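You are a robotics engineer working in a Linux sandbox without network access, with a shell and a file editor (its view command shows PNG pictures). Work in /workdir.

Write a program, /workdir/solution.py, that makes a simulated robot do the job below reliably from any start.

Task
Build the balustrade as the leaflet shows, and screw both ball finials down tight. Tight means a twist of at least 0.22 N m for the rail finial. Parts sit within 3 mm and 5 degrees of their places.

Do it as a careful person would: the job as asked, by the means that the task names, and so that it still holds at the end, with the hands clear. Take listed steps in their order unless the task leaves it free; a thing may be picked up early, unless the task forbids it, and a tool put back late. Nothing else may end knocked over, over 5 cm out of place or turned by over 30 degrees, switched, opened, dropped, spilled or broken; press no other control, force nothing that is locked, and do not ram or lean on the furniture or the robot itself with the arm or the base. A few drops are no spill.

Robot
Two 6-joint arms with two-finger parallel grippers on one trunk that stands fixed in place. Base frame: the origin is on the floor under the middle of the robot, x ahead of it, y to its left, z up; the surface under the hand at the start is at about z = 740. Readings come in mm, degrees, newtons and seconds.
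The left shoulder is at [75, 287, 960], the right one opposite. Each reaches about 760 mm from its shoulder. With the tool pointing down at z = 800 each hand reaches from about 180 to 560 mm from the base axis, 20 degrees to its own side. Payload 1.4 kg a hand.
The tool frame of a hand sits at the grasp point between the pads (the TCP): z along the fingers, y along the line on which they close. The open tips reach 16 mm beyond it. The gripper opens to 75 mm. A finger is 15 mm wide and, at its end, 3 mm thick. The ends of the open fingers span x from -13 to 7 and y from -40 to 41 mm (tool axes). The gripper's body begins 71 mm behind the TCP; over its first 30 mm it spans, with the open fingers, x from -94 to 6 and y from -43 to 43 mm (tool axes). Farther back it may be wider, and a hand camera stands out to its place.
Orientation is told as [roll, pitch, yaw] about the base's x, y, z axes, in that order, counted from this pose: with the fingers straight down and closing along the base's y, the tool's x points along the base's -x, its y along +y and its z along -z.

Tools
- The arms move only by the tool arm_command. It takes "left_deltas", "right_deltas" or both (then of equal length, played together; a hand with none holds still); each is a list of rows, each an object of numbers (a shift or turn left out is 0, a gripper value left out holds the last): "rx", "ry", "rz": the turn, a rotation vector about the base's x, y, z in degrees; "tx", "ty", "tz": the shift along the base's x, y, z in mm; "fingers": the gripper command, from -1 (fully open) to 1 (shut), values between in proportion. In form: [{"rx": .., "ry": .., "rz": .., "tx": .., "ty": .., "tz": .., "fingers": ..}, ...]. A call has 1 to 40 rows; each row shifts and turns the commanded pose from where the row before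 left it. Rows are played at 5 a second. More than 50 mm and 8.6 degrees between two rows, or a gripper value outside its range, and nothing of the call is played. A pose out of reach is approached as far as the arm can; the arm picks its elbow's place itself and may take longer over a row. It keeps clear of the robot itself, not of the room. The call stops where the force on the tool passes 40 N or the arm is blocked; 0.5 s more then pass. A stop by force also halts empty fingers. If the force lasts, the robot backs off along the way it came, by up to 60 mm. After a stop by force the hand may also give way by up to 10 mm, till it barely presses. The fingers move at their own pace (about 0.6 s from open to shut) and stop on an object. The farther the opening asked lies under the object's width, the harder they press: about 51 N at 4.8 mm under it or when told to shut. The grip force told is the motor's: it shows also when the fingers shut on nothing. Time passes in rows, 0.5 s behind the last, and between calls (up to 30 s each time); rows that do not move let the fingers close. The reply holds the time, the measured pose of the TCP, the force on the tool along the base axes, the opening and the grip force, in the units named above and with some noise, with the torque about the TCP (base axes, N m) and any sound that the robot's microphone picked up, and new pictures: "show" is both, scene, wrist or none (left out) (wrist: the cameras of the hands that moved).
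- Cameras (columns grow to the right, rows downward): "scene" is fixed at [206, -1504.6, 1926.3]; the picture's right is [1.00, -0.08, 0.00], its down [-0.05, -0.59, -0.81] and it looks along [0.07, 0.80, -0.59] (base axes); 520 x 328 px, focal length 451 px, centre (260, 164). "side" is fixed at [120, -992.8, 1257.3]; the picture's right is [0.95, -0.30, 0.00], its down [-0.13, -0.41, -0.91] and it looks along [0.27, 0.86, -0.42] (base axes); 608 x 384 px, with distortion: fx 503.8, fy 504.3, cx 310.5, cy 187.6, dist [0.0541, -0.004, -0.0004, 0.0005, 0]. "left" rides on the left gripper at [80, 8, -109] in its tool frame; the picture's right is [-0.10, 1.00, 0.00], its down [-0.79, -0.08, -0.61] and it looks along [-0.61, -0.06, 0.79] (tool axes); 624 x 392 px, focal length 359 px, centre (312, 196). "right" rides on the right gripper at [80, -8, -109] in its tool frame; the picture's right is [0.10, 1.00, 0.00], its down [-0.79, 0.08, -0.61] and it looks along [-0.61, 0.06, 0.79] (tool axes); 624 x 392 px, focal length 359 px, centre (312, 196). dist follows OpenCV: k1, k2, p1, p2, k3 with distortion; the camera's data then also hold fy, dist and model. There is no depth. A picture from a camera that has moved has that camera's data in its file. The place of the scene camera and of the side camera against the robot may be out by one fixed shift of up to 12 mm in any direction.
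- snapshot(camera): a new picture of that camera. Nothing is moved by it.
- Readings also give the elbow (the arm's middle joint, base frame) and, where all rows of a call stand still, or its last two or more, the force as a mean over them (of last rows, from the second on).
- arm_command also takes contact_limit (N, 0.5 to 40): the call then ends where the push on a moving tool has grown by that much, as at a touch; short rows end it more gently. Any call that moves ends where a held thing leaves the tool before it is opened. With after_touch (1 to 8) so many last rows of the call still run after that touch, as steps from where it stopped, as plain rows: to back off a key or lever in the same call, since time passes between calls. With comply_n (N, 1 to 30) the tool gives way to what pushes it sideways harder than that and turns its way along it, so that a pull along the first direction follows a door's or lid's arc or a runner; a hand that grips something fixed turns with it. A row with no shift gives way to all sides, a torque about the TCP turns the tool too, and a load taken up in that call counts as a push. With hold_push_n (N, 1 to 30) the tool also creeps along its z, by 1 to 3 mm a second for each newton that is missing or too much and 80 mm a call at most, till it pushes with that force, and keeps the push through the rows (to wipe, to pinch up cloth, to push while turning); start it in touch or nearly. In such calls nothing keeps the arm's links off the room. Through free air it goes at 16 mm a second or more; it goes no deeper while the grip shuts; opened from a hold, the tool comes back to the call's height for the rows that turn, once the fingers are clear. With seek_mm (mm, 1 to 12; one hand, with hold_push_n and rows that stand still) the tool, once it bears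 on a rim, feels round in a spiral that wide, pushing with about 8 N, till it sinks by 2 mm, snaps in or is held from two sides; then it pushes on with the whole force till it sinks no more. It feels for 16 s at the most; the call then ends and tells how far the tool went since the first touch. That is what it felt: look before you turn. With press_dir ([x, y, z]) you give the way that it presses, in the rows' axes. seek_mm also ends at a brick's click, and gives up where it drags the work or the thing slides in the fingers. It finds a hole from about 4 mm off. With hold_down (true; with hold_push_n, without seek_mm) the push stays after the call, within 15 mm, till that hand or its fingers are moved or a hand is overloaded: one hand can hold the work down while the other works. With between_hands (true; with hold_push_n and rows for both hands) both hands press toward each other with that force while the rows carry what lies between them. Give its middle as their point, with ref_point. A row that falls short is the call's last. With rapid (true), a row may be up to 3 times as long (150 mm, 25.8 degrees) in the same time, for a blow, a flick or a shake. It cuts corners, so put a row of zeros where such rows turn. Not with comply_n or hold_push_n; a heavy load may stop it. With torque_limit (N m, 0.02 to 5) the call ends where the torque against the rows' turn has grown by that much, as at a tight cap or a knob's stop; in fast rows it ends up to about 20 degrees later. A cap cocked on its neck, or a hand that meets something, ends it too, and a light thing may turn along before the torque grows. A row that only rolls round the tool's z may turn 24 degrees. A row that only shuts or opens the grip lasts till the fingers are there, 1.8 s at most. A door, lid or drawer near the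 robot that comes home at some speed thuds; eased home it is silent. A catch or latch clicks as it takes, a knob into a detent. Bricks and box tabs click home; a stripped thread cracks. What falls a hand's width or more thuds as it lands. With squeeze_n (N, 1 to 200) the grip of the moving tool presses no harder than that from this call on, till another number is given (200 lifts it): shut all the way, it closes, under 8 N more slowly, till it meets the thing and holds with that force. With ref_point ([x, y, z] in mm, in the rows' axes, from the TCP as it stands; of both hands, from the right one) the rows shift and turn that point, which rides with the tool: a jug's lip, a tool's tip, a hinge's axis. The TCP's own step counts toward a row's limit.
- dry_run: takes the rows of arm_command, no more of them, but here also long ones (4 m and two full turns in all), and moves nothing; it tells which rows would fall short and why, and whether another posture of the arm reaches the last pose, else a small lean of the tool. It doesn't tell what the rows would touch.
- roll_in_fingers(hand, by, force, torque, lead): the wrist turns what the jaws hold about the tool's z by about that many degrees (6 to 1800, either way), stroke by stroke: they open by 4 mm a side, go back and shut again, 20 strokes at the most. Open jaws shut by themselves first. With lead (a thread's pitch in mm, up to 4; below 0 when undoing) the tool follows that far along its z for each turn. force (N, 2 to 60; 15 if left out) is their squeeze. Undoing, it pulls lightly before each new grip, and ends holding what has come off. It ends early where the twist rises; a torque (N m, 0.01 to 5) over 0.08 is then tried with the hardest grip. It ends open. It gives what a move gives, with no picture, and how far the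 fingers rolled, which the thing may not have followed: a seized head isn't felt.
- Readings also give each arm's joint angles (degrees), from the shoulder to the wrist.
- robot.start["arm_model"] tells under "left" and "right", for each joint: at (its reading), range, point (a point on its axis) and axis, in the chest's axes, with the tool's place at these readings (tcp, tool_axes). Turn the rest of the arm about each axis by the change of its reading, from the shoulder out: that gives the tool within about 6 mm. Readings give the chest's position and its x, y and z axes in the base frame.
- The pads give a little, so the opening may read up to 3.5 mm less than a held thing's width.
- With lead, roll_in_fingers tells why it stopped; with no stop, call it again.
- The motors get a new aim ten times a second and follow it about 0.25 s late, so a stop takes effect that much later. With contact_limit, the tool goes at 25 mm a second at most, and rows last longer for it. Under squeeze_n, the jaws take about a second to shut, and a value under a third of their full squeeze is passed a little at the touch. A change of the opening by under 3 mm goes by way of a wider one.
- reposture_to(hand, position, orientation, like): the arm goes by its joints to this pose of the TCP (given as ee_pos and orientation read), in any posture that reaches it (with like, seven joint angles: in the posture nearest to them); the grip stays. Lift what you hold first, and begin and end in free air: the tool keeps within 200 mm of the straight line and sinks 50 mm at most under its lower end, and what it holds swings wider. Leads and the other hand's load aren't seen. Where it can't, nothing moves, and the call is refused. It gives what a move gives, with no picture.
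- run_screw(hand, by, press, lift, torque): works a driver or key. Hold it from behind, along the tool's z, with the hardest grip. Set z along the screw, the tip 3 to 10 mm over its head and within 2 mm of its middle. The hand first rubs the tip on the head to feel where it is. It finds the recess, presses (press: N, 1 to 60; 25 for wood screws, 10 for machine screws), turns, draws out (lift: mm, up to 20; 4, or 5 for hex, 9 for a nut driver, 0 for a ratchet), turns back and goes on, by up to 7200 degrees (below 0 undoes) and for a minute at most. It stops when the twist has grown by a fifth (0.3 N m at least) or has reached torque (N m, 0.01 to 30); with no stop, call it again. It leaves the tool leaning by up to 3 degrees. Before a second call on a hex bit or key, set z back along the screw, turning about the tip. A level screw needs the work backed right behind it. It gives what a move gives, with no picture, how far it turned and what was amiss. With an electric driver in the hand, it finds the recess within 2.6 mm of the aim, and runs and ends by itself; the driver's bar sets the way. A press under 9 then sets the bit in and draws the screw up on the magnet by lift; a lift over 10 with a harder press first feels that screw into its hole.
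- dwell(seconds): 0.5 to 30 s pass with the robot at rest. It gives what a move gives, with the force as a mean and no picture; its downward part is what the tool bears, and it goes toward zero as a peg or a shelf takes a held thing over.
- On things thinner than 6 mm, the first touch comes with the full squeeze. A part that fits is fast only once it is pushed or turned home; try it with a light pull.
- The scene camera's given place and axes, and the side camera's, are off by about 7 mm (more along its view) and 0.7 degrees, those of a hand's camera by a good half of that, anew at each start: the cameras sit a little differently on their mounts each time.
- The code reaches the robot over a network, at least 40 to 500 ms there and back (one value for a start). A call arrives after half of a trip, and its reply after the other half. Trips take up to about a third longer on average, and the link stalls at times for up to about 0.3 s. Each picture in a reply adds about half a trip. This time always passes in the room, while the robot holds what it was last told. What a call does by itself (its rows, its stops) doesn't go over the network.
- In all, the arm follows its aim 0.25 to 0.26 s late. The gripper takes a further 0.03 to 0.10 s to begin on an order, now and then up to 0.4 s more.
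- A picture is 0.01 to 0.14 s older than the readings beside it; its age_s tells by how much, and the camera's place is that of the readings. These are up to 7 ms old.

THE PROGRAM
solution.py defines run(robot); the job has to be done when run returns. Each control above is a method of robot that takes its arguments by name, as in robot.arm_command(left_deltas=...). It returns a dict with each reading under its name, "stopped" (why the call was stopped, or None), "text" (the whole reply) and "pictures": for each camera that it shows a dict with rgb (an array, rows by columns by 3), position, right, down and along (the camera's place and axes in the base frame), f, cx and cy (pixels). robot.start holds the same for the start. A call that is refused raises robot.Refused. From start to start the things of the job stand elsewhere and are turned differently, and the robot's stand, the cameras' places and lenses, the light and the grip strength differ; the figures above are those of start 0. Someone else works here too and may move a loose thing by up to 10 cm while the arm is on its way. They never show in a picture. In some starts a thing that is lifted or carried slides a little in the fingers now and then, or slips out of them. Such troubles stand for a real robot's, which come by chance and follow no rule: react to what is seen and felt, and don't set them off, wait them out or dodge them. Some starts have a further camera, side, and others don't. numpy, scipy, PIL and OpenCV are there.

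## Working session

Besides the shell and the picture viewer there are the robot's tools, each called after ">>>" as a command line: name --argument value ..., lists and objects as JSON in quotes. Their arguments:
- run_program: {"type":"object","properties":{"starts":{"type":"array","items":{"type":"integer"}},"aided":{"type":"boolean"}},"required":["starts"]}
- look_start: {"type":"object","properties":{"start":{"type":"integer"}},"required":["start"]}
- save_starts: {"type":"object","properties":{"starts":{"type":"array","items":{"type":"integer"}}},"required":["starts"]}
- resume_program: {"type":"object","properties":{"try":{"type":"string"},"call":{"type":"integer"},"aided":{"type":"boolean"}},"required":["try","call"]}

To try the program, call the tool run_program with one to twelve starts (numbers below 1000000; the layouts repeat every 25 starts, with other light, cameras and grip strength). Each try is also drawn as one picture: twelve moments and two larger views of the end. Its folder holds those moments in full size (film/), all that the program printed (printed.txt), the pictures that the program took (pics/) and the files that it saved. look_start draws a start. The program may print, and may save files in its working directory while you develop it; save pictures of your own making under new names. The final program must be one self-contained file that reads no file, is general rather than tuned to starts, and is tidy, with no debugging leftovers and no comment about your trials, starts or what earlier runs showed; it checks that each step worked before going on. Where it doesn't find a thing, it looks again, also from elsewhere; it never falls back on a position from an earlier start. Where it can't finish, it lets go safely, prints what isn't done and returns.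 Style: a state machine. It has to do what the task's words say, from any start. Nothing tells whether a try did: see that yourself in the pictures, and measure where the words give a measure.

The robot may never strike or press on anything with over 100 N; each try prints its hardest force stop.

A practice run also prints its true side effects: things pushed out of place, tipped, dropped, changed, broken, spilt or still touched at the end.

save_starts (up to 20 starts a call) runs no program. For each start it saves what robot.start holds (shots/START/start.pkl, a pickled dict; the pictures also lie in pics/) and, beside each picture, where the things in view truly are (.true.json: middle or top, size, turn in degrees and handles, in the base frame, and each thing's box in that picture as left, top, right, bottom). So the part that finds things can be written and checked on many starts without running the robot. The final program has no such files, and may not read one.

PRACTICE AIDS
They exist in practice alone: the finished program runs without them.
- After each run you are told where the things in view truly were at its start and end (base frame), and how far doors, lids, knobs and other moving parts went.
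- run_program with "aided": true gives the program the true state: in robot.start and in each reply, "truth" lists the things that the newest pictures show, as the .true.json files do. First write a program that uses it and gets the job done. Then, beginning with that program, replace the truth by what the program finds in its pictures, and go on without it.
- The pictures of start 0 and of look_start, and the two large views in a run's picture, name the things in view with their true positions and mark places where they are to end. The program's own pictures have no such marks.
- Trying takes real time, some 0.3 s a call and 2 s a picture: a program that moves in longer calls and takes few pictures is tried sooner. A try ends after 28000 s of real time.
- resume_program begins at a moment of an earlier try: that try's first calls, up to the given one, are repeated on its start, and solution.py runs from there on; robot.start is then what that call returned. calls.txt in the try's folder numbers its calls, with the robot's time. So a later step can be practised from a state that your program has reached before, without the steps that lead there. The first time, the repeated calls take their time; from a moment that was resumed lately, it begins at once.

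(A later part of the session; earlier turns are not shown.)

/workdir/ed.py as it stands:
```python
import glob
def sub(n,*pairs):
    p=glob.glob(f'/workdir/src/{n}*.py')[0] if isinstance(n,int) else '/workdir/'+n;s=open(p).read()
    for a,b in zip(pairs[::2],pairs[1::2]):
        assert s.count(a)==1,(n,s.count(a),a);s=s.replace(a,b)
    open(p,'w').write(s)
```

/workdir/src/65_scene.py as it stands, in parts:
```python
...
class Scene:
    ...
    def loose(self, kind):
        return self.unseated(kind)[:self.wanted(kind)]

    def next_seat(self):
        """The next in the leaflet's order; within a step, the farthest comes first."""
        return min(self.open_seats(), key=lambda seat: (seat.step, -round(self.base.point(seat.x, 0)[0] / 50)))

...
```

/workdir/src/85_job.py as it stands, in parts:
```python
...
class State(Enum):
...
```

View /workdir/v/t.png

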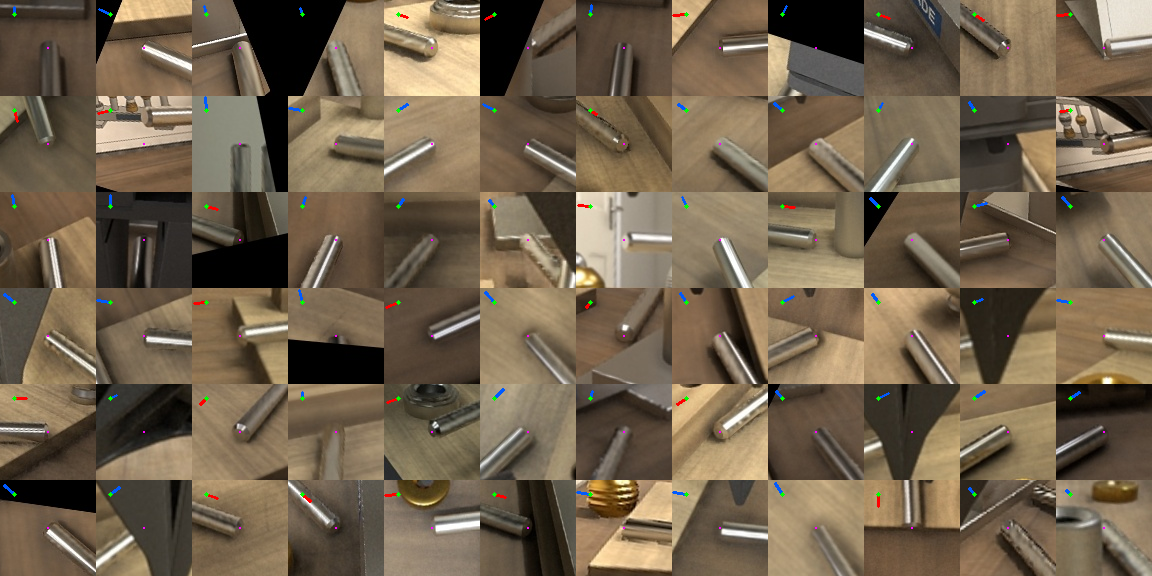

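```bash
cd /workdir && mkdir -p lab/hold && mv lab/027_start408* lab/027_start380* lab/026_start358* lab/hold/ && export OPENBLAS_NUM_THREADS=1 && 
(BOOST="{'027':2.5,'026':1.5}" PROCS=1 python3 train.py Gauge net/g8.npy 32 0.0015 net/g7.npy > net/g8.log 2>&1 &) ; (BOOST="{'027':3,'026':1.5}" PROCS=1 python3 train.py Finder net/f6.npy 32 0.0012 net/f5.npy > net/f6.log 2>&1 &) ; sleep 5; cat src/30_arm* src/62_floor* src/72_towing*
```

```text
# ---------------------------------------------------------------- moving an arm

RANDOM = np.random.default_rng(0)
OPEN, SHUT = -1.0, 1.0


def fingers_for(gap):
    return float(np.clip(1 - 2 * gap / FULL_GAP, OPEN, SHUT))


def steps_along(places, axes):
    """The shifts and the turn vectors from each pose of a series to the next."""
    return np.diff(places, axis=0), turn_vector(axes[1:] @ inverse(axes[:-1]))


@dataclass(eq=False)
class View:
    """A hand camera's picture, with the joint readings it was taken at."""
    arm: "Arm"
    rgb: np.ndarray
    focal: float
    joints: np.ndarray
    way: np.ndarray
    surfaces: np.ndarray = None
    slopes: dict = None

    def camera(self):
        return self.arm.build.camera(self.joints, self.way)

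    def lens(self, shrink=1):
        focal, rows, columns = np.r_[self.focal, self.rgb.shape[:2]] / shrink
        return np.array([[focal, 0, (columns - 1) / 2], [0, focal, (rows - 1) / 2], [0, 0, 1]])

    def shows(self, ray, margin):
        """Whether a direction in the camera's axes lies in the picture, by this many pixels."""
        return (np.abs(ray[:2]) * self.focal < (self.lens()[:2, 2] - margin) * ray[2]).all()

    def bareness(self):
        """For each cell of the picture, how surely it shows the bench or its furniture."""
        return self.surfaces[..., 1:5].sum(2)

    def bare_at(self, point):
        """Whether the picture shows nothing but bench where a thing at this point would appear."""
        place, axes = self.camera()
        seen = (point - place) @ axes
        pixels = (seen + 4 * np.vstack([EX, EY, -EX, -EY])) @ self.lens(4).T
        cells = np.clip(np.round(pixels[:, 1::-1] / pixels[:, 2:]), 0, np.array(self.surfaces.shape[:2]) - 1)
        return self.shows(seen, 15) and self.bareness()[tuple(cells.astype(int).T)].min() > 0.7


class Arm:
    """Plans in joint space, and leads the soft joints by as much as their friction holds them back."""

    def __init__(self, robot, name):
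        self.robot, self.name, self.build = robot, name, Build(SIDES[name])
        self.other = None
        self.held = None        # the part in the fingers, in tool axes
        self.weight = 0.0       # N that the arm bears of it
        self.shunned = []       # postures in which something has gone wrong
        self.halted = False     # it has met something that it did not expect
        self.trail = []         # the curves it has travelled since it was last parked
        self.way, self.trim = np.zeros(6), np.zeros(6)
        self.read(robot.start)
        self.command, self.goal = self.joints.copy(), self.joints.copy()

    def read(self, reply):
        self.joints, self.gap = read_joints(reply, self.name), reply[self.name + "_finger_gap"]

    def note(self, reply):
        self.read(reply)
        self.other.read(reply)
        return reply

    def note_halt(self):
        self.shunned.append(self.goal)
        self.halted = True

    def aversion(self, joints):
        """How near each row of joints is to a posture in which something has gone wrong."""
        return sum(3 * np.exp(-np.sum(((joints - posture) / 12) ** 2, 1)) for posture in self.shunned)

    def load(self):
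        return self.held.balls() if self.held else ()

    def leaning(self):
        """The side of its backlash on which each joint rests."""
        return np.clip((self.command - self.joints) / 0.5, -1, 1)

    def pose(self):
        return self.build.tool(self.joints, self.leaning())

    def aimed_pose(self):
        return self.build.tool(self.goal)

    def picture(self):
        shot = self.play([self.command], show="wrist")["pictures"][self.name]
        return View(self, shot["rgb"], shot["f"], self.joints, self.leaning())

    def anchor(self):
        """Commands the pose the arm is in, after a call that left the commanded pose unknown."""
        place, axes = IDEAL[self.name].tool(self.joints)
        self.command, self.goal, self.trim = self.joints.copy(), self.joints.copy(), np.zeros(6)
        with suppress(self.robot.Refused):
            self.note(self.robot.reposture_to(
                hand=self.name, position=place.tolist(),
                orientation=Rotation.from_matrix(axes @ TOOL_DOWN).as_euler("xyz", degrees=True).tolist()))

    def play(self, commands, fingers=None, rest=0, **options):
        """Sends joint commands as rows of tool motion."""
        path = np.vstack([self.command, commands])
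        shifts, twists = steps_along(*IDEAL[self.name].tool(path))
        counts = 1 + np.maximum(norm(shifts) / 46, norm(twists) / 8)
        path = np.vstack([path[0]] + [np.linspace(a, b, int(n) + 1)[1:] for a, b, n in zip(path, path[1:], counts)])
        path = np.vstack([path] + [path[-1]] * rest)
        steps = np.hstack(steps_along(*IDEAL[self.name].tool(path)))
        rows = [dict(zip(("tx", "ty", "tz", "rx", "ry", "rz"), step)) for step in steps.tolist()]
        if fingers is not None:
            rows[0]["fingers"] = float(fingers)
        for first in range(0, len(rows), 40):
            reply = self.note(self.robot.arm_command(**{self.name + "_deltas": rows[first:first + 40]}, **options))
            self.command = path[min(first + 40, len(rows))]
            if reply["stopped"] or "out of reach" in reply["text"]:
                if "torque_limit" not in options:
                    self.note_halt()
                self.anchor()
                self.other.anchor()
                raise Stopped(f"the {self.name} arm was held up: {reply['stopped'] or 'out of reach'}")
        return reply

    def follow(self, goals, push=0.0, **options):
        """Takes the joints through these readings; `push` is a force (N) for the tool to press with."""
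        if joint_room(goals).min() < -2:
            raise NoWay(f"the {self.name} arm cannot go that way")
        force, commands = push + self.weight * UP, []
        for goal, burden in zip(goals, self.build.burden(goals)):
            self.way = np.where(np.abs(goal - self.goal) > 0.03, np.sign(goal - self.goal), self.way)
            self.goal = goal
            extra = self.build.jacobian(goal)[:3].T @ force / STIFFNESS if force.any() else 0
            lag = (FRICTION[0] + FRICTION[1] * np.abs(burden)) * self.way + SAG[0] + SAG[1] * burden
            commands.append(goal + lag + self.trim + extra)
        return self.play(np.clip(commands, JOINT_LOW - [0, 0, 6, 0, 0, 0], JOINT_HIGH), **options)

    def slide(self, place, axes=None, step=12.0, **options):
        """A straight move of the tool, `step` mm a row."""
        start, start_axes = self.aimed_pose()
        twist = np.zeros(3) if axes is None else turn_vector(axes @ start_axes.T)
        shares = np.linspace(0, 1, 2 + int(max(norm(place - start) / step, norm(twist) / 4)))[1:, None]
        goals = self.build.solve(start + shares * (place - start), turn(shares * twist) @ start_axes)
        return self.follow(goals, **options)

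    def settle(self, place, axes, back, tolerance=1.0, tries=4):
        """Comes in from `back` again and again, trimming the command each time, until the tool rests on the spot."""
        goal = self.build.solve(place, axes)
        run_up = goal - self.build.solve(place + back, axes)
        way = np.where(run_up < 0, -1.0, 1.0)
        swing = way * np.maximum(0.8 - np.abs(run_up), 0)
        path = (goal - np.outer([1, 1, 1, 0.75, 0.5, 0.25, 0.1, 0], run_up)
                - np.outer([0, 1, 1, 0.5, 0, 0, 0, 0], swing))
        along = unit(back)
        for attempt in range(tries):
            self.follow(path, rest=1)
            miss = self.pose()[0] - place
            if max(norm(miss - miss @ along * along), abs(miss @ along) / 2) < tolerance * max(1, 0.5 + attempt / 2):
                break
            if attempt + 1 < tries:
                self.trim = np.clip(self.trim + (0.7 if attempt == 0 else 0.5) * self.shortfall(), -5, 5)
        return miss

    def compliance(self):
        """By how many mm the tool gives way to each newton."""
        jacobian = self.build.jacobian(self.joints)[:3]
        return np.radians(1000) * jacobian / STIFFNESS @ jacobian.T

    def shortfall(self):
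        return self.goal - self.joints - LASH * self.leaning()

    def grip(self, fingers, **options):
        self.play([self.command], fingers=fingers, **options)
        return self.gap

    def open_to(self, gap):
        return self.grip(fingers_for(gap))

    def relax(self, **options):
        """Takes the pose that the arm is in as its goal, so that it presses on nothing."""
        self.way, self.trim = np.zeros(6), np.zeros(6)
        self.goal = self.joints.copy()
        self.follow(self.goal[None], **options)

    def body(self):
        """Balls that fill this arm as it stands, from the shoulder on."""
        upper = np.linspace(*self.build.chain(self.joints)[0][1:3], 5)[:-1]
        return np.vstack([np.c_[upper, np.full(4, 40)], self.build.balls(self.joints[None], self.gap, self.load())[0]])

    def room(self, joints, solids, gap=None):
        """Clearance of the arm from the solids, the robot's body and the other arm, for each row of joints."""
        gap = self.gap if gap is None else gap
        balls = self.build.balls(joints, gap, self.load())
        own = np.minimum(self.room_from_robot(joints, balls, gap), self.room_from_other(balls))
        return np.minimum(clearance(balls, solids), own)

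    def room_from_robot(self, joints, balls, gap):
        """Clearance from the robot's body and the other upper arm, by the raw readings that its guard goes by."""
        guarded = ROBOT_BODY + [cylinder(self.other.build.root + 150 * UP, 62, 300)]
        least = clearance(balls, guarded, 60)
        near = least < 60
        least[near] = clearance(IDEAL[self.name].balls(joints[near], gap + 14, self.load()), guarded, 45) - 2
        return least

    def room_from_other(self, balls):
        least, theirs = np.full(len(balls), 100.0), self.other.body()
        near = np.flatnonzero((norm(balls[:, -8:, None, :3] - theirs[-8:, :3]).min((1, 2)) < 520))
        for size in np.unique(np.ceil(theirs[:, 3] / 14)) if len(near) else ():
            group = theirs[np.ceil(theirs[:, 3] / 14) == size]
            apart = cKDTree(group[:, :3]).query(balls[near, :, :3], distance_upper_bound=150)[0]
            least[near] = np.minimum(least[near], (apart - balls[near, :, 3]).min(1) - group[:, 3].max() - 18)
        return least

    def travel(self, goal, solids, margin=25.0, gap=None, **options):
        """Moves through free air to a goal in joint space, along the shortest clear curve of many tried."""
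        if joint_room(goal) < 0:
            raise NoWay(f"the {self.name} arm does not reach there")
        start, count = self.goal, 900
        options["fingers"] = None if gap is None else fingers_for(gap)
        s = np.linspace(0, 1, 41)[:, None]
        weights = np.c_[(1 - s) ** 3, 3 * s * (1 - s) ** 2, 3 * s * s * (1 - s), s ** 3]
        bend = (RANDOM.normal(size=(count, 1, 6)) + 0.7 * RANDOM.normal(size=(count, 2, 6))) * [14, 18, 18, 22, 18, 24]
        bend = (bend + [0, -14, -16, 10, 0, 0]) * np.linspace(0, 1.8, count)[:, None, None]
        shares = RANDOM.uniform([-0.1, 0.5], [0.5, 1.1], (count, 2))[..., None]
        shares[0, :, 0] = 1 / 3, 2 / 3
        inner = np.clip(start + shares * (goal - start) + bend, JOINT_LOW + 2, JOINT_HIGH - 2)
        curves = weights @ np.concatenate([np.tile(start, (count, 1, 1)), inner, np.tile(goal, (count, 1, 1))], 1)
        ends = self.room(np.array([start, goal]), solids, gap) - 1
        for batch in np.split(curves, [1, 10] + list(range(40, count, 60))):
            places = self.build.chain(batch)[0][6]
            gone = np.c_[np.zeros(len(batch)), np.cumsum(norm(np.diff(places, axis=1)), axis=1)]
            needed = np.minimum(margin, np.minimum(ends[0] + 0.25 * gone, ends[1] + 0.25 * (gone[:, -1:] - gone)))
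            clear = (self.room(batch.reshape(-1, 6), solids, gap).reshape(gone.shape) >= needed).all(1)
            if clear.any():
                self.trail.append(batch[np.argmin(np.where(clear, gone[:, -1], np.inf))])
                return self.run_along(self.trail[-1], **options)
        raise NoWay(f"the {self.name} arm finds no clear way")

    def retrace(self, solids):
        """Goes back along the curve that it came by."""
        curve = self.trail.pop()[::-1] if self.trail else None
        if curve is None or np.abs(curve[0] - self.goal).max() > 2 or self.room(curve, solids).min() < 3:
            raise NoWay(f"the {self.name} arm finds no way back")
        self.run_along(curve)

    def run_along(self, curve, **options):
        places, axes = self.build.tool(curve)
        shifts, twists = steps_along(places, axes)
        rows = np.max([norm(shifts) / 42, norm(twists) / 7.3, np.abs(np.diff(curve, axis=0)).max(1) / 8], axis=0)
        rows *= 1 + np.maximum(-38 - curve[1:, 2], 0) / 14     # a stretched elbow magnifies the force reading
        rows = np.r_[0, np.cumsum(rows + 1e-6)]
        t = np.linspace(0, 1, int(1.2 * rows[-1]) + 3)[1:]
        eased = (0.6 * t + 0.4 * t * t * (3 - 2 * t)) * rows[-1]
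        self.trim = np.zeros(6)
        self.follow(np.column_stack([np.interp(eased, rows, joint) for joint in curve.T]), **options)
        if norm(self.pose()[0] - places[-1]) > 25:
            self.note_halt()
            self.relax()
            raise Trouble(f"something is in the {self.name} arm's way")

    def viewpoints(self, target, distances, spots, solids, margin=25.0):
        """Clear poses from which the camera has the target at one of these spots (tangents off its axis)."""
        radial = heading(target - self.build.root)
        azimuth, lean, distance, spot = (grid.ravel() for grid in np.meshgrid(
            radial + np.arange(-100, 101, 12.5), np.arange(-20, 71, 10), distances, np.arange(len(spots))))
        axes = tool_axes(azimuth, lean)
        sight = apply(axes @ self.build.camera_axes, unit(np.c_[spots, np.ones(len(spots))])[spot])
        eye = target - sight * distance[:, None]
        joints = self.build.solve(eye - axes @ self.build.camera_place, axes)
        keep = np.flatnonzero(joint_room(joints) > 5)
        keep = keep[self.room(joints[keep], solids, 0) > margin]
        return joints[keep], eye[keep]


# ---------------------------------------------------------------- the furniture

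@dataclass(frozen=True)
class Piece:
    """A surface as seen from above: its level, and what each of SURFACES, seen through that level, says of it."""
    level: float
    votes: tuple
    half: tuple = ()
    count: int = 0


PIECES = {"table": Piece(TABLE_Z, (-0.1, 1, -1, -1, -1, -1, -1)),
          "board": Piece(BOARD_Z, (-0.02, -2, 1, -0.5, 0, -0.2, 0), (148.5, 114), 2),
          "rest": Piece(BOARD_Z, (-0.02, -2, -1, 1, 0, -0.2, 0), (25, 120), 1),
          "holder": Piece(779.0, (-0.02, -2, -2, -1, 1, -0.2, 0), (18, 85), 1),
          "leaflet": Piece(742.0, (-0.02, -2, -2, -1, 0, 1, 0), (12, 212), 1)}     # the strip behind its lower edge


class Floor:
    """The bench from above: for each surface, how well the pictures agree that it lies in each cell."""

    CELL, SHEET = 4.0, 540
    GRID = np.dstack(np.meshgrid(np.arange(-160, 1000, CELL), np.arange(-900, 900, CELL))).astype(np.float32)

    def __init__(self):
        self.tallies = {surface: np.zeros((2,) + self.GRID.shape[:2], np.float32) for surface in PIECES}
        self.searched = np.zeros(self.GRID.shape[:2], bool)     # seen to be bare since a part went missing

    def absorb(self, view):
        place, axes = view.camera()
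        x, y = np.moveaxis(self.GRID - place[:2].astype(np.float32), -1, 0)
        nearness = 200 ** 2 / (x * x + y * y + float(place[2] - BOARD_Z) ** 2 + 150 ** 2)
        nearness *= x * float(axes[0, 2]) + y * float(axes[1, 2]) + float((BOARD_Z - place[2]) * axes[2, 2]) > 40

        def from_above(picture, level):
            warp = view.lens(4) @ axes.T @ np.c_[self.CELL * EX, self.CELL * EY, np.r_[self.GRID[0, 0], level] - place]
            return cv2.warpPerspective(picture, warp, x.shape[::-1], flags=cv2.WARP_INVERSE_MAP | cv2.INTER_LINEAR)

        for surface, piece in PIECES.items():
            votes = nearness * from_above(view.surfaces @ np.float32(piece.votes), piece.level)
            self.tallies[surface] = self.tallies[surface] / (1 + 0.4 * np.abs(votes)) + [votes, np.abs(votes)]
        self.searched |= (from_above(view.bareness(), BOARD_Z - 5) > 0.7) & (nearness > 0.12)

    def evidence(self, surface):
        return self.tallies[surface][0] / (self.tallies[surface][1] + 0.03)

    def fit(self, surface):
        """The poses (x, y, yaw) at which such pieces best fill their places, with bare bench before and beside them."""
        piece, evidence, poses = PIECES[surface], self.evidence(surface), []
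        size = np.round(2 * np.array(piece.half) / self.CELL).astype(int)
        middle = np.array(evidence.shape[::-1]) / 2

        def best_at(yaw):
            axes = about(2, yaw)[:2, :2]
            warp = np.c_[axes, middle - axes @ np.full(2, self.SHEET / 2)]
            sheet = cv2.warpAffine(evidence, warp, (self.SHEET,) * 2, flags=cv2.WARP_INVERSE_MAP | cv2.INTER_LINEAR)
            inner = cv2.boxFilter(sheet, -1, size, anchor=(0, 0), normalize=False)
            outer = cv2.boxFilter(sheet, -1, size + [4, 8], anchor=(4, 4), normalize=False)
            shown = cv2.boxFilter(np.maximum(sheet, 0), -1, size, anchor=(0, 0)) > 0.04
            _, score, _, corner = cv2.minMaxLoc(np.where(shown, 2 * inner - outer, -np.inf))
            return score, *(self.GRID[0, 0] + self.CELL * (warp @ np.r_[corner + (size - 1) / 2, 1])), yaw

        for _ in range(piece.count):
            best = max(map(best_at, np.arange(-60, 120, 4.0)))
            for step in (2, 1, 0.5):
                best = max(best, best_at(best[3] - step), best_at(best[3] + step))
            if best[0] > -size.prod():
                poses.append(np.array(best[1:]))
                evidence[(np.abs((self.GRID - best[1:3]) @ about(2, best[3])[:2, :2]) < piece.half).all(-1)] = -1
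        return poses

    def bare_spots(self):
        """Points of the table and the boards with bare surface all around."""
        spots = []
        for surface in ("table", "board"):
            bare = cv2.erode((self.evidence(surface) > 0.5).astype(np.uint8), np.ones((15, 15)))[::5, ::5] > 0
            spots.append(np.c_[self.GRID[::5, ::5][bare], np.full(bare.sum(), PIECES[surface].level)])
        return np.vstack(spots)

    def hiding_places(self):
        """Points on or beside the known bench where a part could still lie unseen."""
        bench = np.maximum(self.evidence("table"), self.evidence("board")) > 0.5
        near = cv2.blur(bench.astype(np.float32), (61, 61)) > 0.2
        unseen = cv2.erode((near & ~self.searched).astype(np.uint8), np.ones((3, 3)))[::2, ::2] > 0
        return np.c_[self.GRID[::2, ::2][unseen], np.full(unseen.sum(), BOARD_Z + 10)]

    def give_up_around(self, point):
        self.searched |= norm(self.GRID - point[:2]) < 90


def furniture(surface, pose):
    """The solids of a piece at a pose, with some allowance for the pose's error."""
    axes, foot = about(2, pose[2]), np.r_[pose[:2], TABLE_Z]
    boxes = {"board": [([0, 0, 7.5], (151, 116.5, 7.5), 0)],
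             "rest": [([0, 0, 6], (28, 135, 6.5), 0)] + [([0, y, 11], (28, 28, 11), 0) for y in (-90, 90)],
             "holder": [([0, 0, 27], (20, 88, 12), 0)],
             "leaflet": [([67, 0, 132], (156, 245, 8), 61.5), ([155, 0, 65], (85, 245, 65), 0)]}[surface]
    return [Solid(foot + axes @ centre, half, 0, axes @ about(1, -slope)) for centre, half, slope in boxes]


# ---------------------------------------------------------------- bringing the base within reach

POST_REACH = 590.0      # farthest from a shoulder at which a finial is set on and turned with ease
TOW_HEIGHTS, TOW_REACH = (112.0, 140.0), 745.0
GRAZING = 45            # cells of the floor by which the base may enter the allowance round the furniture


def posts_of(poses):
    along = unit_at(poses[..., 2])
    return poses[..., None, :2] + along[..., None, :] * [[-POST_X], [POST_X]]


def towed(poses, ends, pulls):
    """Where bases come to stand when one post is pulled along a line and the other trails behind."""
    ahead = poses[..., 2] + 90 * (1 - ends)
    lag = np.radians((ahead - heading(pulls) + 180) % 360 - 180)
    after = np.degrees(2 * np.arctan(np.tan(lag / 2) * np.exp(-norm(pulls) / (2 * POST_X))) - lag)
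    middles = poses[..., :2] + pulls + POST_X * (unit_at(ahead) - unit_at(ahead + after))
    return np.concatenate([middles, (poses[..., 2] + after)[..., None]], -1)


def ground_map(solids, points, margin=0.0):
    """Which points of the table the solids stand on."""
    balls = np.concatenate([points, np.broadcast_to([TABLE_Z + 12, 4], points.shape)], -1)[..., None, :]
    return np.float32(np.minimum(*(clearance(balls + [0, 0, z, 0], solids, 20) for z in (-6, 16))) < margin - 4)


class Overlap:
    """For any pose of the base: how many cells of the floor it shares with these solids and a margin round them."""

    def __init__(self, solids, margin):
        taken, patch = ground_map(solids, Floor.GRID, margin), Floor.CELL * (np.mgrid[-44:45, -44:45].T)
        prints = [ground_map(Base(np.array([0, 0, yaw])).footing(), patch) for yaw in range(0, 180, 3)]
        self.cells = np.array([cv2.convertScaleAbs(cv2.filter2D(taken, -1, footprint)) for footprint in prints])

    def __call__(self, poses):
        cells = np.round((poses - [*Floor.GRID[0, 0], 0]) / [Floor.CELL, Floor.CELL, 3]).astype(int)
        x, y, yaw = np.moveaxis(cells, -1, 0)
        return self.cells[yaw % 60, y, np.minimum(x, self.cells.shape[2] - 1)].astype(float)


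class Towing:
    """Plans how to slide the base over the table, by its posts, to where all of it can be worked on."""

    def __init__(self, scene):
        self.scene, self.arms = scene, scene.arms

    def awkwardness(self, poses, spare=0.0):
        """By how many mm, roughly, bases at these poses are out of comfortable reach."""
        beyond = np.maximum(reach_to(posts_of(poses)).min(-1) - POST_REACH + spare, 0).sum(-1)
        near, railed = np.flatnonzero(beyond < 50), np.zeros(len(poses))
        axes = tool_axes(poses[near, 2, None, None] + [[0], [180]], [10, 25, 40])
        middles = np.c_[poses[near, :2], np.full(len(near), TABLE_Z + STUD_TOP + 28)][:, None, None]
        for shift in (0, spare):
            joints = np.array([arm.build.solve(middles + shift * EX, axes) for arm in self.arms])
            railed[near] += ((joint_room(joints) > 6 + shift / 4) & (joints[..., 2] > -50)).any((0, 2, 3))
        return beyond + 10 * (railed < 2) + (railed < 1) * (50 + np.maximum(reach_to(poses).min(-1) - 480, 0) / 2)

    def price(self, poses):
        """What it costs to leave the base at these poses, in the measure in which a pull costs about 2."""
        awkwardness = self.awkwardness(poses, 15)
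        return awkwardness / 4 + 50 * (awkwardness > 35)

    @staticmethod
    def holdable(poses, ends, pulls, limit):
        """Whether an arm reaches a post all along its pull, and by how much the better arm is stretched."""
        post, other = (posts_of(poses)[np.arange(len(poses)), (1 + side * ends) // 2] for side in (1, -1))
        reaches = np.array([reach_to(post), reach_to(post + pulls)])
        under_forearm = angle_between(SHOULDERS - post[:, None], (other - post)[:, None]) < 25
        return (((reaches.max(0) < limit - 45 * under_forearm) & (reaches.min(0) > 340)).any(1),
                np.maximum(reaches.max(0).min(1) - 640, 0))

    def openings(self, parts):
        """First pulls (post -1 or 1, and shift) of the best series of pulls, found by a wide beam search.

        What a foot catches is dragged along, so a pull may close in on the furniture only at its very end."""
        scene = self.scene
        fixed = sum(scene.furniture.values(), []) + [part.solid() for kind in LONG_KINDS for part in scene.loose(kind)]
        touching, near = Overlap(fixed, 2), Overlap(fixed, 13)
        movable = Overlap([part.solid() for part in parts], 12)
        ends, angles, lengths = map(np.ravel, np.meshgrid([-1, 1], np.arange(0, 360, 15), [18, 32, 55, 90, 130, 180]))
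        pulls, shares = lengths[:, None] * unit_at(angles), np.linspace(0, 1, 8)
        poses, spent, firsts, outcomes = scene.base.pose[None], np.zeros(1), None, np.full(len(pulls), np.inf)
        staying, grazing = self.price(poses)[0], max(touching(poses)[0], GRAZING)
        for depth in range(8):
            old, way = map(np.ravel, np.mgrid[:len(poses), :len(pulls)])
            keep, stretch = self.holdable(poses[old], ends[way], pulls[way], TOW_REACH - 15 * (depth > 0))
            old, way, stretch = old[keep], way[keep], stretch[keep]
            path = towed(poses[old, None], ends[way, None], pulls[way, None] * shares[:, None])
            close, touched, crowded = near(path), touching(path), movable(path)
            drag = lengths[way] * ((np.diff(close) > 0) * (1 - shares[:-1])).max(1)
            spent = (spent[old] + 1.5 + lengths[way] / 200 + stretch / 60 + drag / 8 + close.mean(1) / 40
                     + touched.mean(1) / 4 + (crowded.max(1) > crowded[:, 0] * (depth > 0)))
            order = np.flatnonzero((spent < min(outcomes.min(), staying)) & (drag < 33) & (touched.max(1) <= grazing))
            order = order[np.argsort(spent[order])]
            order = order[np.unique(np.round(path[order, -1] / [8, 12, 4]) @ [1, 1e3, 1e6], return_index=True)[1]]
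            if not len(order):
                break
            poses, spent, firsts = path[order, -1], spent[order], (firsts[old] if depth else way)[order]
            left = self.price(poses)
            np.minimum.at(outcomes, firsts, spent + left)
            order = np.argsort(spent + left / 8)[:900]
            poses, spent, firsts = poses[order], spent[order], firsts[order]
        return [(ends[way], pulls[way]) for way in np.argsort(outcomes)[:20] if outcomes[way] < staying]

    def next_pull(self):
        """The hold and the pull to go on with, and the parts that are in their way; no pull if none would help."""
        parts = [part for kind in ROUND_KINDS for part in self.scene.loose(kind)]
        for end, pull in self.openings(parts):
            path = towed(self.scene.base.pose, end, pull * np.linspace(0.1, 1, 10)[:, None])
            swept = [solid for pose in path for solid in Base(pose).footing()]
            blockers = [part for part in parts if clearance(part.balls(), swept) < 10]
            with suppress(NoWay):
                return (*self.hold_for(end, pull), end, pull), blockers
        return None, []

    def hold_for(self, end, pull):
        """The arm, and the tool's place and axes, with which a post can be held all along a pull."""
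        scene, best = self.scene, (np.inf, None)
        shifts, floors, things = np.outer(np.linspace(0, 1.1, 5), pull), scene.floors(), scene.things()
        loose = things[len(scene.fixtures()):] + scene.furniture["leaflet"]
        for arm, height in product(self.arms, TOW_HEIGHTS):
            start = scene.base.point(end * POST_X, height)
            azimuths = heading(start + np.r_[pull, 0] / 2 - arm.build.root) + np.arange(-60, 61, 10)
            axes = tool_axes(azimuths[:, None], np.arange(50, 86, 5)).reshape(-1, 3, 3)
            stops = [(start + 110 * UP, things)] + [
                (start + np.r_[shift, 0], loose + Base(towed(scene.base.pose, end, shift)).posts()) for shift in shifts]
            costs = np.max([Planner.strain(arm, np.tile(place, (len(axes), 1)), axes, 50, floors, solids)
                            for place, solids in stops], 0)
            best = min(best, (costs.min() + height / 30, arm, start, axes[costs.argmin()]), key=lambda entry: entry[0])
        if not best[1]:
            raise NoWay("no hand can hold the base's post")
        return best[1:]
```

```bash
cd /workdir && grep -l Traceback runs/0{1[5-9],2}*/dev.txt 2>/dev/null | while read f; do echo $f $(tail -2 $f | tr '\n' ' ' | cut -c1-200); done; cat src/10_geometry* src/20_kinematics*; cat net/g8.log net/f6.log
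```

```text
runs/016_start104/dev.txt RuntimeError: time
runs/016_start113/dev.txt RuntimeError: time
runs/016_start116/dev.txt RuntimeError: time
runs/016_start121/dev.txt RuntimeError: time
"""Builds the balustrade of the leaflet and screws both finials down, run by a state machine (Job, near the end).

Two small nets (Eye) find the parts in the hand cameras' pictures. A Kalman filter (Chart) joins the sightings, and so
also learns where the arms truly are. The Planner chooses grips, by way of rests where a part has to be turned over or
handed on; Towing brings a base that stands too far off within reach; Hands holds the skills. Each step is checked in
new pictures before the next begins. Units are mm, degrees and newtons, in the robot's base frame.
"""

import base64
import lzma
import struct
from collections import deque
from contextlib import suppress
from dataclasses import dataclass, field, replace
from enum import Enum, auto
from itertools import product

import cv2
import numpy as np
from scipy.optimize import linear_sum_assignment
from scipy.spatial import ConvexHull, cKDTree
from scipy.spatial.transform import Rotation

cv2.setNumThreads(1)


class Trouble(Exception):
    """A step did not work; the state machine decides what to do next."""


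class NoWay(Trouble):
    """No clear way was found, and nothing has moved."""


class Stopped(Trouble):
    """The robot has ended a call early."""


# ---------------------------------------------------------------- geometry

EX, EY, UP = np.eye(3)
FLAT = EX + EY
TABLE_Z, BOARD_Z = 740.0, 755.0
TOOL_DOWN = np.diag([-1.0, 1.0, -1.0])


def norm(v):
    return np.linalg.norm(v, axis=-1)


def unit(v):
    return v / np.maximum(norm(v), 1e-9)[..., None]


def angle_between(a, b):
    return np.degrees(np.arccos(np.clip(np.sum(unit(a) * unit(b), -1), -1, 1)))


def heading(v):
    return np.degrees(np.arctan2(v[..., 1], v[..., 0]))


def unit_at(degrees):
    return np.stack([np.cos(np.radians(degrees)), np.sin(np.radians(degrees))], -1)


def turn(vector):
    return Rotation.from_rotvec(np.radians(vector)).as_matrix()


def turn_vector(matrix):
    return np.degrees(Rotation.from_matrix(matrix).as_rotvec())


def about(axis, degrees):
    """Turns about coordinate axis 0, 1 or 2, for any array of angles."""
    c, s = np.cos(np.radians(degrees)), np.sin(np.radians(degrees))
    i, j = (axis + 1) % 3, (axis + 2) % 3
    matrix = np.zeros(np.shape(degrees) + (3, 3))
    matrix[..., axis, axis] = 1
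    matrix[..., i, i] = matrix[..., j, j] = c
    matrix[..., j, i], matrix[..., i, j] = s, -s
    return matrix


def apply(matrix, v):
    return (matrix @ np.asarray(v, float)[..., None])[..., 0]


def inverse(matrix):
    return np.swapaxes(matrix, -1, -2)


def turn_onto(axis, start=UP):
    """The smallest turn that takes one direction to another."""
    across = np.cross(start, axis)
    return turn(angle_between(start, axis) * (unit(across) if norm(across) > 1e-6 else EX))


def axes_along(axis):
    """Axes with this z and a level y."""
    return about(2, heading(axis)) @ about(1, angle_between(axis, UP))


def riding(lever):
    """How a point at the end of a lever moves as the lever's root shifts (mm) and turns (degrees)."""
    return np.c_[np.eye(3), np.radians(np.cross(lever, np.eye(3)))]


def tool_axes(azimuth, lean):
    """Fingers down, leaning so that they point ahead along the azimuth."""
    return about(2, azimuth) @ about(1, -np.asarray(lean, float)) @ TOOL_DOWN


@dataclass
class Solid:
    """A box whose upright edges are rounded; a cylinder where the radius fills it."""
    centre: np.ndarray
    half: tuple
    radius: float = 0.0
    axes: np.ndarray = field(default_factory=lambda: np.eye(3))

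    def shrunk(self, by):
        return replace(self, half=tuple(np.subtract(self.half, by)), radius=max(self.radius - by, 0))

    def corners(self):
        return self.centre + np.array(list(product((-1, 1), repeat=3))) * self.half @ self.axes.T

    def distance(self, points):
        d = np.abs((points - self.centre) @ self.axes) - self.half
        x, y, z = d[..., 0] + self.radius, d[..., 1] + self.radius, d[..., 2]
        side = np.hypot(np.maximum(x, 0), np.maximum(y, 0)) + np.minimum(np.maximum(x, y), 0) - self.radius
        return np.hypot(np.maximum(side, 0), np.maximum(z, 0)) + np.minimum(np.maximum(side, z), 0)


def cylinder(centre, radius, height, axis=UP):
    return Solid(np.asarray(centre, float), (radius, radius, height / 2), radius, turn_onto(axis))


def clearance(balls, solids, enough=40.0):
    """Least distance to the solids for each set of balls (x, y, z, radius); capped at `enough`."""
    x, y, z, radii = np.moveaxis(balls, -1, 0).reshape(4, -1).astype(np.float32)
    least, reach = np.full(len(radii), enough, np.float32), radii + np.float32(enough)
    for solid in solids:
        middle, half = solid.centre.tolist(), (np.abs(solid.axes) @ solid.half).tolist()
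        near = np.flatnonzero(np.abs(z - middle[2]) < half[2] + reach)
        for axis, values in ((1, y), (0, x)):
            near = near[np.abs(values[near] - middle[axis]) < half[axis] + reach[near]]
        if len(near):
            least[near] = np.minimum(least[near], solid.distance(np.c_[x[near], y[near], z[near]]) - radii[near])
    return least.reshape(balls.shape[:-1]).min(-1).astype(float)


# ---------------------------------------------------------------- the arms' build

SIDES = {"left": 1, "right": -1}
JOINT_AXES = (2, 1, 1, 1, 0, 2)
LINKS = np.array([[20, 0, 0], [0, 0, 264], [245, 0, 60], [0, 0, -74], [0, 0, 0], [-44, 0, -166.3]])
JOINT_LOW = np.array([-148.0, -88, -58, -178, -88, -118])
JOINT_HIGH = np.array([148.0, 118, 85, -2, 88, 118])
# Degrees by which a joint trails its command, against its motion and one-sidedly: unloaded, and per N m of load.
FRICTION = np.array([[0.42, 0.35, 0.15, 0.74, 0.82, 0.87], [0, 0.12, 0.16, 0.47, 0.95, 0]])
SAG = np.array([[0, 0.09, -0.08, -0.06, 0.03, 0], [0, -0.02, -0.02, 0.09, -0.42, 0]])
LASH = np.array([-0.15, -0.05, -0.03, -0.06, -0.16, -0.2])
STIFFNESS = np.array([1.4, 1.4, 1.4, 0.175, 0.175, 0.175])  # N m per degree
CAMERA_AXES = Rotation.from_matrix([[-0.0974, -0.787, -0.6093], [0.9953, -0.0772, -0.0595],
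                                    [-0.0002, -0.6121, 0.7908]]).as_matrix()
CAMERA_PLACE = np.array([80.0, 7.9, -109.9])
FULL_GAP = 75.0
TRUEST_POSE = np.array([0.0, 30, -7, -23, 0, 0])            # where the tool's place is read without error

# Balls (x, y, z, radius) that fill a hand, in tool axes; a finger's y counts from its inner face.
FINGER_BALLS = np.array(
    [[x, thick / 2, z, max(thick / 2, 2.5)]
     for z, back, thick, count in [(13.5, -2, 3, 2), (8, -7, 4, 3), (1, -13, 5, 3), (-7, -17, 6, 3), (-16, -22, 8, 3),
                                   (-28, -30, 13, 3), (-42, -46, 19, 3), (-58, -94, 24, 5)]
     for x in np.linspace(back + max(thick / 2, 2.5), 7.5 - max(thick / 2, 2.5), count)])
PALM_BALLS = np.array(
    [[x, y, -78, 12] for x in (-84, -64, -44, -24, -4) for y in (-33, -11, 11, 33)]
    + [[-44, 0, z, 31] for z in (-105, -135, -165)] + [[-78, 0, -98, 20]]
    + [[x, x / 11, -123, 8] for x in (-5, 10, 25, 40, 55)] + [[87, 8, -121, 21]], float)
# The robot's shelf, trunk and shoulders, with the allowance that its own guard keeps round them.
ROBOT_BODY = [Solid(np.array([-20.0, 0, 822.5]), (183, 41.5, 436), 20, about(0, 90)),
              cylinder([-120, 0, 1300], 45, 800), cylinder([60, 300, 945], 58, 200), cylinder([60, -300, 945], 58, 200)]


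class Build:
    """One arm's kinematics, with the errors of its joint readings, its camera's mount and its stand."""

    # joint offsets, camera shift and turn, stand shift and turn, joint flex per N m, offsets that pass with the posture
    USUAL = np.r_[0, 0.05, 0.1, 0, 0, 0.5, np.zeros(10), -0.9, 0, 0, 0.04, 0.08, 0.37, 0.62, np.zeros(7)]
    SPREAD = np.r_[0.45, 0.35, 0.3, 2.7, 1.6, 2, 3, 2.2, 4, 0.3, 0.3, 0.3, 0.8, 0.8, 0.6, 0.15, 0.3, 1e-3,
                   1e-3, 0.01, 0.02, 0.08, 0.08, 1e-3, 0.09, 0.08, 0.08, 0.13, 0.13, 0.15]

    def __init__(self, side, errors=USUAL):
        self.side, self.errors, self.offsets = side, errors, errors[:6]
        mirror = np.diag([1.0, side, 1.0])
        self.camera_place = mirror @ CAMERA_PLACE + errors[6:9]
        self.camera_axes = mirror @ CAMERA_AXES @ np.diag([side, 1.0, 1.0]) @ turn(errors[9:12])
        self.root, self.root_axes = np.array([60.0, 300.0 * side, 960.0]), np.eye(3)
        ideal = self.chain(TRUEST_POSE)[0][6]
        self.root_axes = turn(errors[15:18])
        self.root = self.root + ideal - self.tool(TRUEST_POSE)[0] + errors[12:15]
        self.offsets = errors[:6] + errors[24:]

    def chain(self, angles):
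        """Places and axes of the six joints and of the tool, for true joint angles."""
        place, axes = np.broadcast_to(self.root, angles.shape[:-1] + (3,)), self.root_axes
        places, frames = [place], []
        for j in range(6):
            axes = axes @ about(JOINT_AXES[j], angles[..., j])
            place = place + axes @ LINKS[j]
            places.append(place)
            frames.append(axes)
        return places, frames + [axes @ TOOL_DOWN]

    def burden(self, joints):
        """The torque (N m) that the arm's own weight puts on each joint."""
        places, frames = self.chain(joints)
        weights = [((places[1] + places[2]) / 2, 1.47), ((places[2] + places[3]) / 2, 0.98),
                   ((places[3] + places[4]) / 2, 0.47), (places[4] - 20 * frames[4][..., 2], 0.4),
                   (places[6] + frames[6] @ [-44, 0, -100], 0.7)]
        torque = np.zeros(joints.shape)
        for j in range(1, 5):
            lever = sum(mass * (place - places[j]) for place, mass in weights[j - 1:])
            axis = frames[j][..., JOINT_AXES[j]]
            torque[..., j] = 9.81e-3 * (lever[..., 0] * axis[..., 1] - lever[..., 1] * axis[..., 0])
        return torque

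    def misreading(self, joints, way=0.0):
        """True minus read joint angles: a fixed offset, bending under the arm's weight, and backlash."""
        return self.offsets + self.errors[18:24] * self.burden(joints) + LASH * way

    def tool(self, joints, way=0.0):
        places, frames = self.chain(joints + self.misreading(joints, way))
        return places[6], frames[6]

    def camera(self, joints, way=0.0):
        place, axes = self.tool(joints, way)
        return place + axes @ self.camera_place, axes @ self.camera_axes

    def slopes(self, joints):
        """How the tool and the camera shift (mm) and turn (degrees) with each of the errors."""
        builds = [self] + [Build(self.side, self.errors + nudge) for nudge in 1e-3 * np.eye(len(self.errors))]
        place, axes = map(np.array, zip(*[build.tool(joints) for build in builds]))
        eye = place + apply(axes, [build.camera_place for build in builds])
        eye_axes = axes @ [build.camera_axes for build in builds]
        return [1e3 * np.c_[p[1:] - p[0], turn_vector(a[1:] @ a[0].T)].T for p, a in ((place, axes), (eye, eye_axes))]

    def solve(self, place, axes):
        """The joint readings that put the tool at a pose; NaN where it is out of reach."""
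        wrist = (place - 44 * axes[..., 0] - 166.3 * axes[..., 2] - self.root) @ self.root_axes
        yaw = heading(wrist)
        m = about(2, -yaw) @ self.root_axes.T @ axes @ TOOL_DOWN
        pitch = np.arctan2(m[..., 0, 2], m[..., 2, 2])
        out = np.hypot(wrist[..., 0], wrist[..., 1]) - 20 + 74 * np.sin(pitch)
        up = wrist[..., 2] + 74 * np.cos(pitch)
        span, upper, fore = np.hypot(out, up), 264.0, np.hypot(245, 60)
        with np.errstate(invalid="ignore"):
            shoulder = np.arctan2(out, up) - np.arccos((upper ** 2 + span ** 2 - fore ** 2) / (2 * upper * span))
            elbow = np.arccos((span ** 2 - upper ** 2 - fore ** 2) / (2 * upper * fore)) - np.arctan2(245, 60)
        angles = np.degrees(np.stack([np.radians(yaw), shoulder, elbow, pitch - shoulder - elbow,
                                      np.arcsin(np.clip(-m[..., 1, 2], -1, 1)),
                                      np.arctan2(m[..., 1, 0], m[..., 1, 1])], -1))
        return angles - self.misreading(angles)

    def jacobian(self, joints):
        """Tool motion (m and rad) per radian of each joint."""
        places, frames = self.chain(joints)
        axes = np.array([frames[j][:, JOINT_AXES[j]] for j in range(6)])
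        return np.vstack([np.cross(axes, places[6] - np.array(places[:6])).T / 1000, axes.T])

    def balls(self, joints, gap, load=()):
        """Balls that fill the hand, its load and the arm, for each row of joints; the fingers come first."""
        places, frames = self.chain(joints + self.misreading(joints))
        finger = FINGER_BALLS + [0, gap / 2, 0, 0]
        hand = np.vstack([finger, finger * [1, -1, 1, 1], PALM_BALLS * [1, self.side, 1, 1], np.reshape(load, (-1, 4))])
        arm = [(places[4] + 55 * frames[3][..., 0], 38), (places[4] + 30 * frames[3][..., 2], 36), (places[3], 40)]
        arm += [(places[3] + share * (places[2] - places[3]), 38) for share in (0.2, 0.4, 0.6, 0.8, 1.0)]
        centres = np.concatenate([places[6][:, None] + hand[:, :3] @ inverse(frames[6]),
                                  np.stack([centre for centre, _ in arm], 1)], 1)
        radii = np.r_[hand[:, 3], [radius for _, radius in arm]]
        return np.concatenate([centres, np.broadcast_to(radii[:, None], centres.shape[:2] + (1,))], -1)


def joint_room(joints):
    """Degrees to the nearest end of a joint's range; negative out of reach."""
    return np.nan_to_num(np.minimum(joints - JOINT_LOW, JOINT_HIGH - joints).min(-1), nan=-99.0)


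IDEAL = {name: Build(side, 0 * Build.USUAL) for name, side in SIDES.items()}


def read_joints(reply, name):
    """Joint readings in this program's convention, sharpened by the finer reading of the tool's place."""
    q, side = reply[name + "_joint angles"], SIDES[name]
    joints = np.array([-side * q[0], q[1], q[3] - 90, q[4] - 90, side * (q[5] - 90), side * q[6]])
    jacobian = IDEAL[name].jacobian(joints)[:3] * np.radians(1000)
    miss = reply[name + "_ee_pos"] - IDEAL[name].tool(joints)[0]
    return joints + jacobian.T @ np.linalg.solve(jacobian @ jacobian.T + 9 * np.eye(3), miss)


143134 items 249888 weights
15514 items 241872 weights
```

```bash
cd /workdir && python3 - <<'EOF'
from ed import sub
sub(85,"""        if not pull:
            return State.CHOOSE
        self.hands.tow(*pull)
""","""        if not pull:
            return State.CHOOSE if self.scene.loose(self.scene.next_seat().kind) else State.SEARCH
        self.hands.tow(*pull)
""")
EOF
sleep 570; cat net/g8.log net/f6.log
```

```text
143134 items 249888 weights
2 min step 1901 ce 0.2404 hit 0.9422 off 0.0723 scale 0.0513 axis 0.1879
4 min step 3839 ce 0.2356 hit 0.9439 off 0.0731 scale 0.0520 axis 0.1888
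6 min step 5446 ce 0.2286 hit 0.9461 off 0.0722 scale 0.0512 axis 0.1852
8 min step 6831 ce 0.2186 hit 0.9480 off 0.0711 scale 0.0501 axis 0.1774
11 min step 8335 ce 0.2117 hit 0.9513 off 0.0704 scale 0.0496 axis 0.1755
15514 items 241872 weights
2 min step 1027 ce 0.2381 off 0.2533 scale 0.1627 hit 0.8502
4 min step 2006 ce 0.2361 off 0.2516 scale 0.1664 hit 0.8509
6 min step 2845 ce 0.2336 off 0.2483 scale 0.1638 hit 0.8541
8 min step 3616 ce 0.2289 off 0.2487 scale 0.1623 hit 0.8546
11 min step 4426 ce 0.2218 off 0.2440 scale 0.1590 hit 0.8601
```

```bash
cd /workdir && sleep 575
```

```text
(no output)
```

```bash
cd /workdir && sleep 575; cat net/g8.log net/f6.log
```

```text
143134 items 249888 weights
2 min step 1901 ce 0.2404 hit 0.9422 off 0.0723 scale 0.0513 axis 0.1879
4 min step 3839 ce 0.2356 hit 0.9439 off 0.0731 scale 0.0520 axis 0.1888
6 min step 5446 ce 0.2286 hit 0.9461 off 0.0722 scale 0.0512 axis 0.1852
8 min step 6831 ce 0.2186 hit 0.9480 off 0.0711 scale 0.0501 axis 0.1774
11 min step 8335 ce 0.2117 hit 0.9513 off 0.0704 scale 0.0496 axis 0.1755
13 min step 9695 ce 0.2019 hit 0.9540 off 0.0690 scale 0.0484 axis 0.1696
15 min step 10949 ce 0.1949 hit 0.9558 off 0.0680 scale 0.0474 axis 0.1658
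17 min step 12067 ce 0.1875 hit 0.9581 off 0.0667 scale 0.0468 axis 0.1618
19 min step 13085 ce 0.1861 hit 0.9596 off 0.0662 scale 0.0462 axis 0.1594
21 min step 14095 ce 0.1799 hit 0.9605 off 0.0654 scale 0.0456 axis 0.1558
23 min step 15084 ce 0.1715 hit 0.9628 off 0.0640 scale 0.0446 axis 0.1526
25 min step 16109 ce 0.1651 hit 0.9649 off 0.0636 scale 0.0439 axis 0.1501
27 min step 16939 ce 0.1636 hit 0.9652 off 0.0634 scale 0.0434 axis 0.1475
29 min step 17775 ce 0.1615 hit 0.9661 off 0.0621 scale 0.0428 axis 0.1447
15514 items 241872 weights
2 min step 1027 ce 0.2381 off 0.2533 scale 0.1627 hit 0.8502
4 min step 2006 ce 0.2361 off 0.2516 scale 0.1664 hit 0.8509
6 min step 2845 ce 0.2336 off 0.2483 scale 0.1638 hit 0.8541
8 min step 3616 ce 0.2289 off 0.2487 scale 0.1623 hit 0.8546
11 min step 4426 ce 0.2218 off 0.2440 scale 0.1590 hit 0.8601
13 min step 5239 ce 0.2153 off 0.2400 scale 0.1586 hit 0.8625
15 min step 5979 ce 0.2084 off 0.2360 scale 0.1555 hit 0.8654
17 min step 6632 ce 0.1991 off 0.2311 scale 0.1505 hit 0.8690
19 min step 7251 ce 0.2044 off 0.2327 scale 0.1510 hit 0.8695
21 min step 7851 ce 0.1924 off 0.2272 scale 0.1475 hit 0.8736
23 min step 8480 ce 0.1897 off 0.2261 scale 0.1474 hit 0.8739
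25 min step 9126 ce 0.1902 off 0.2267 scale 0.1466 hit 0.8740
27 min step 9647 ce 0.1805 off 0.2238 scale 0.1433 hit 0.8800
29 min step 10197 ce 0.1796 off 0.2203 scale 0.1426 hit 0.8793
```

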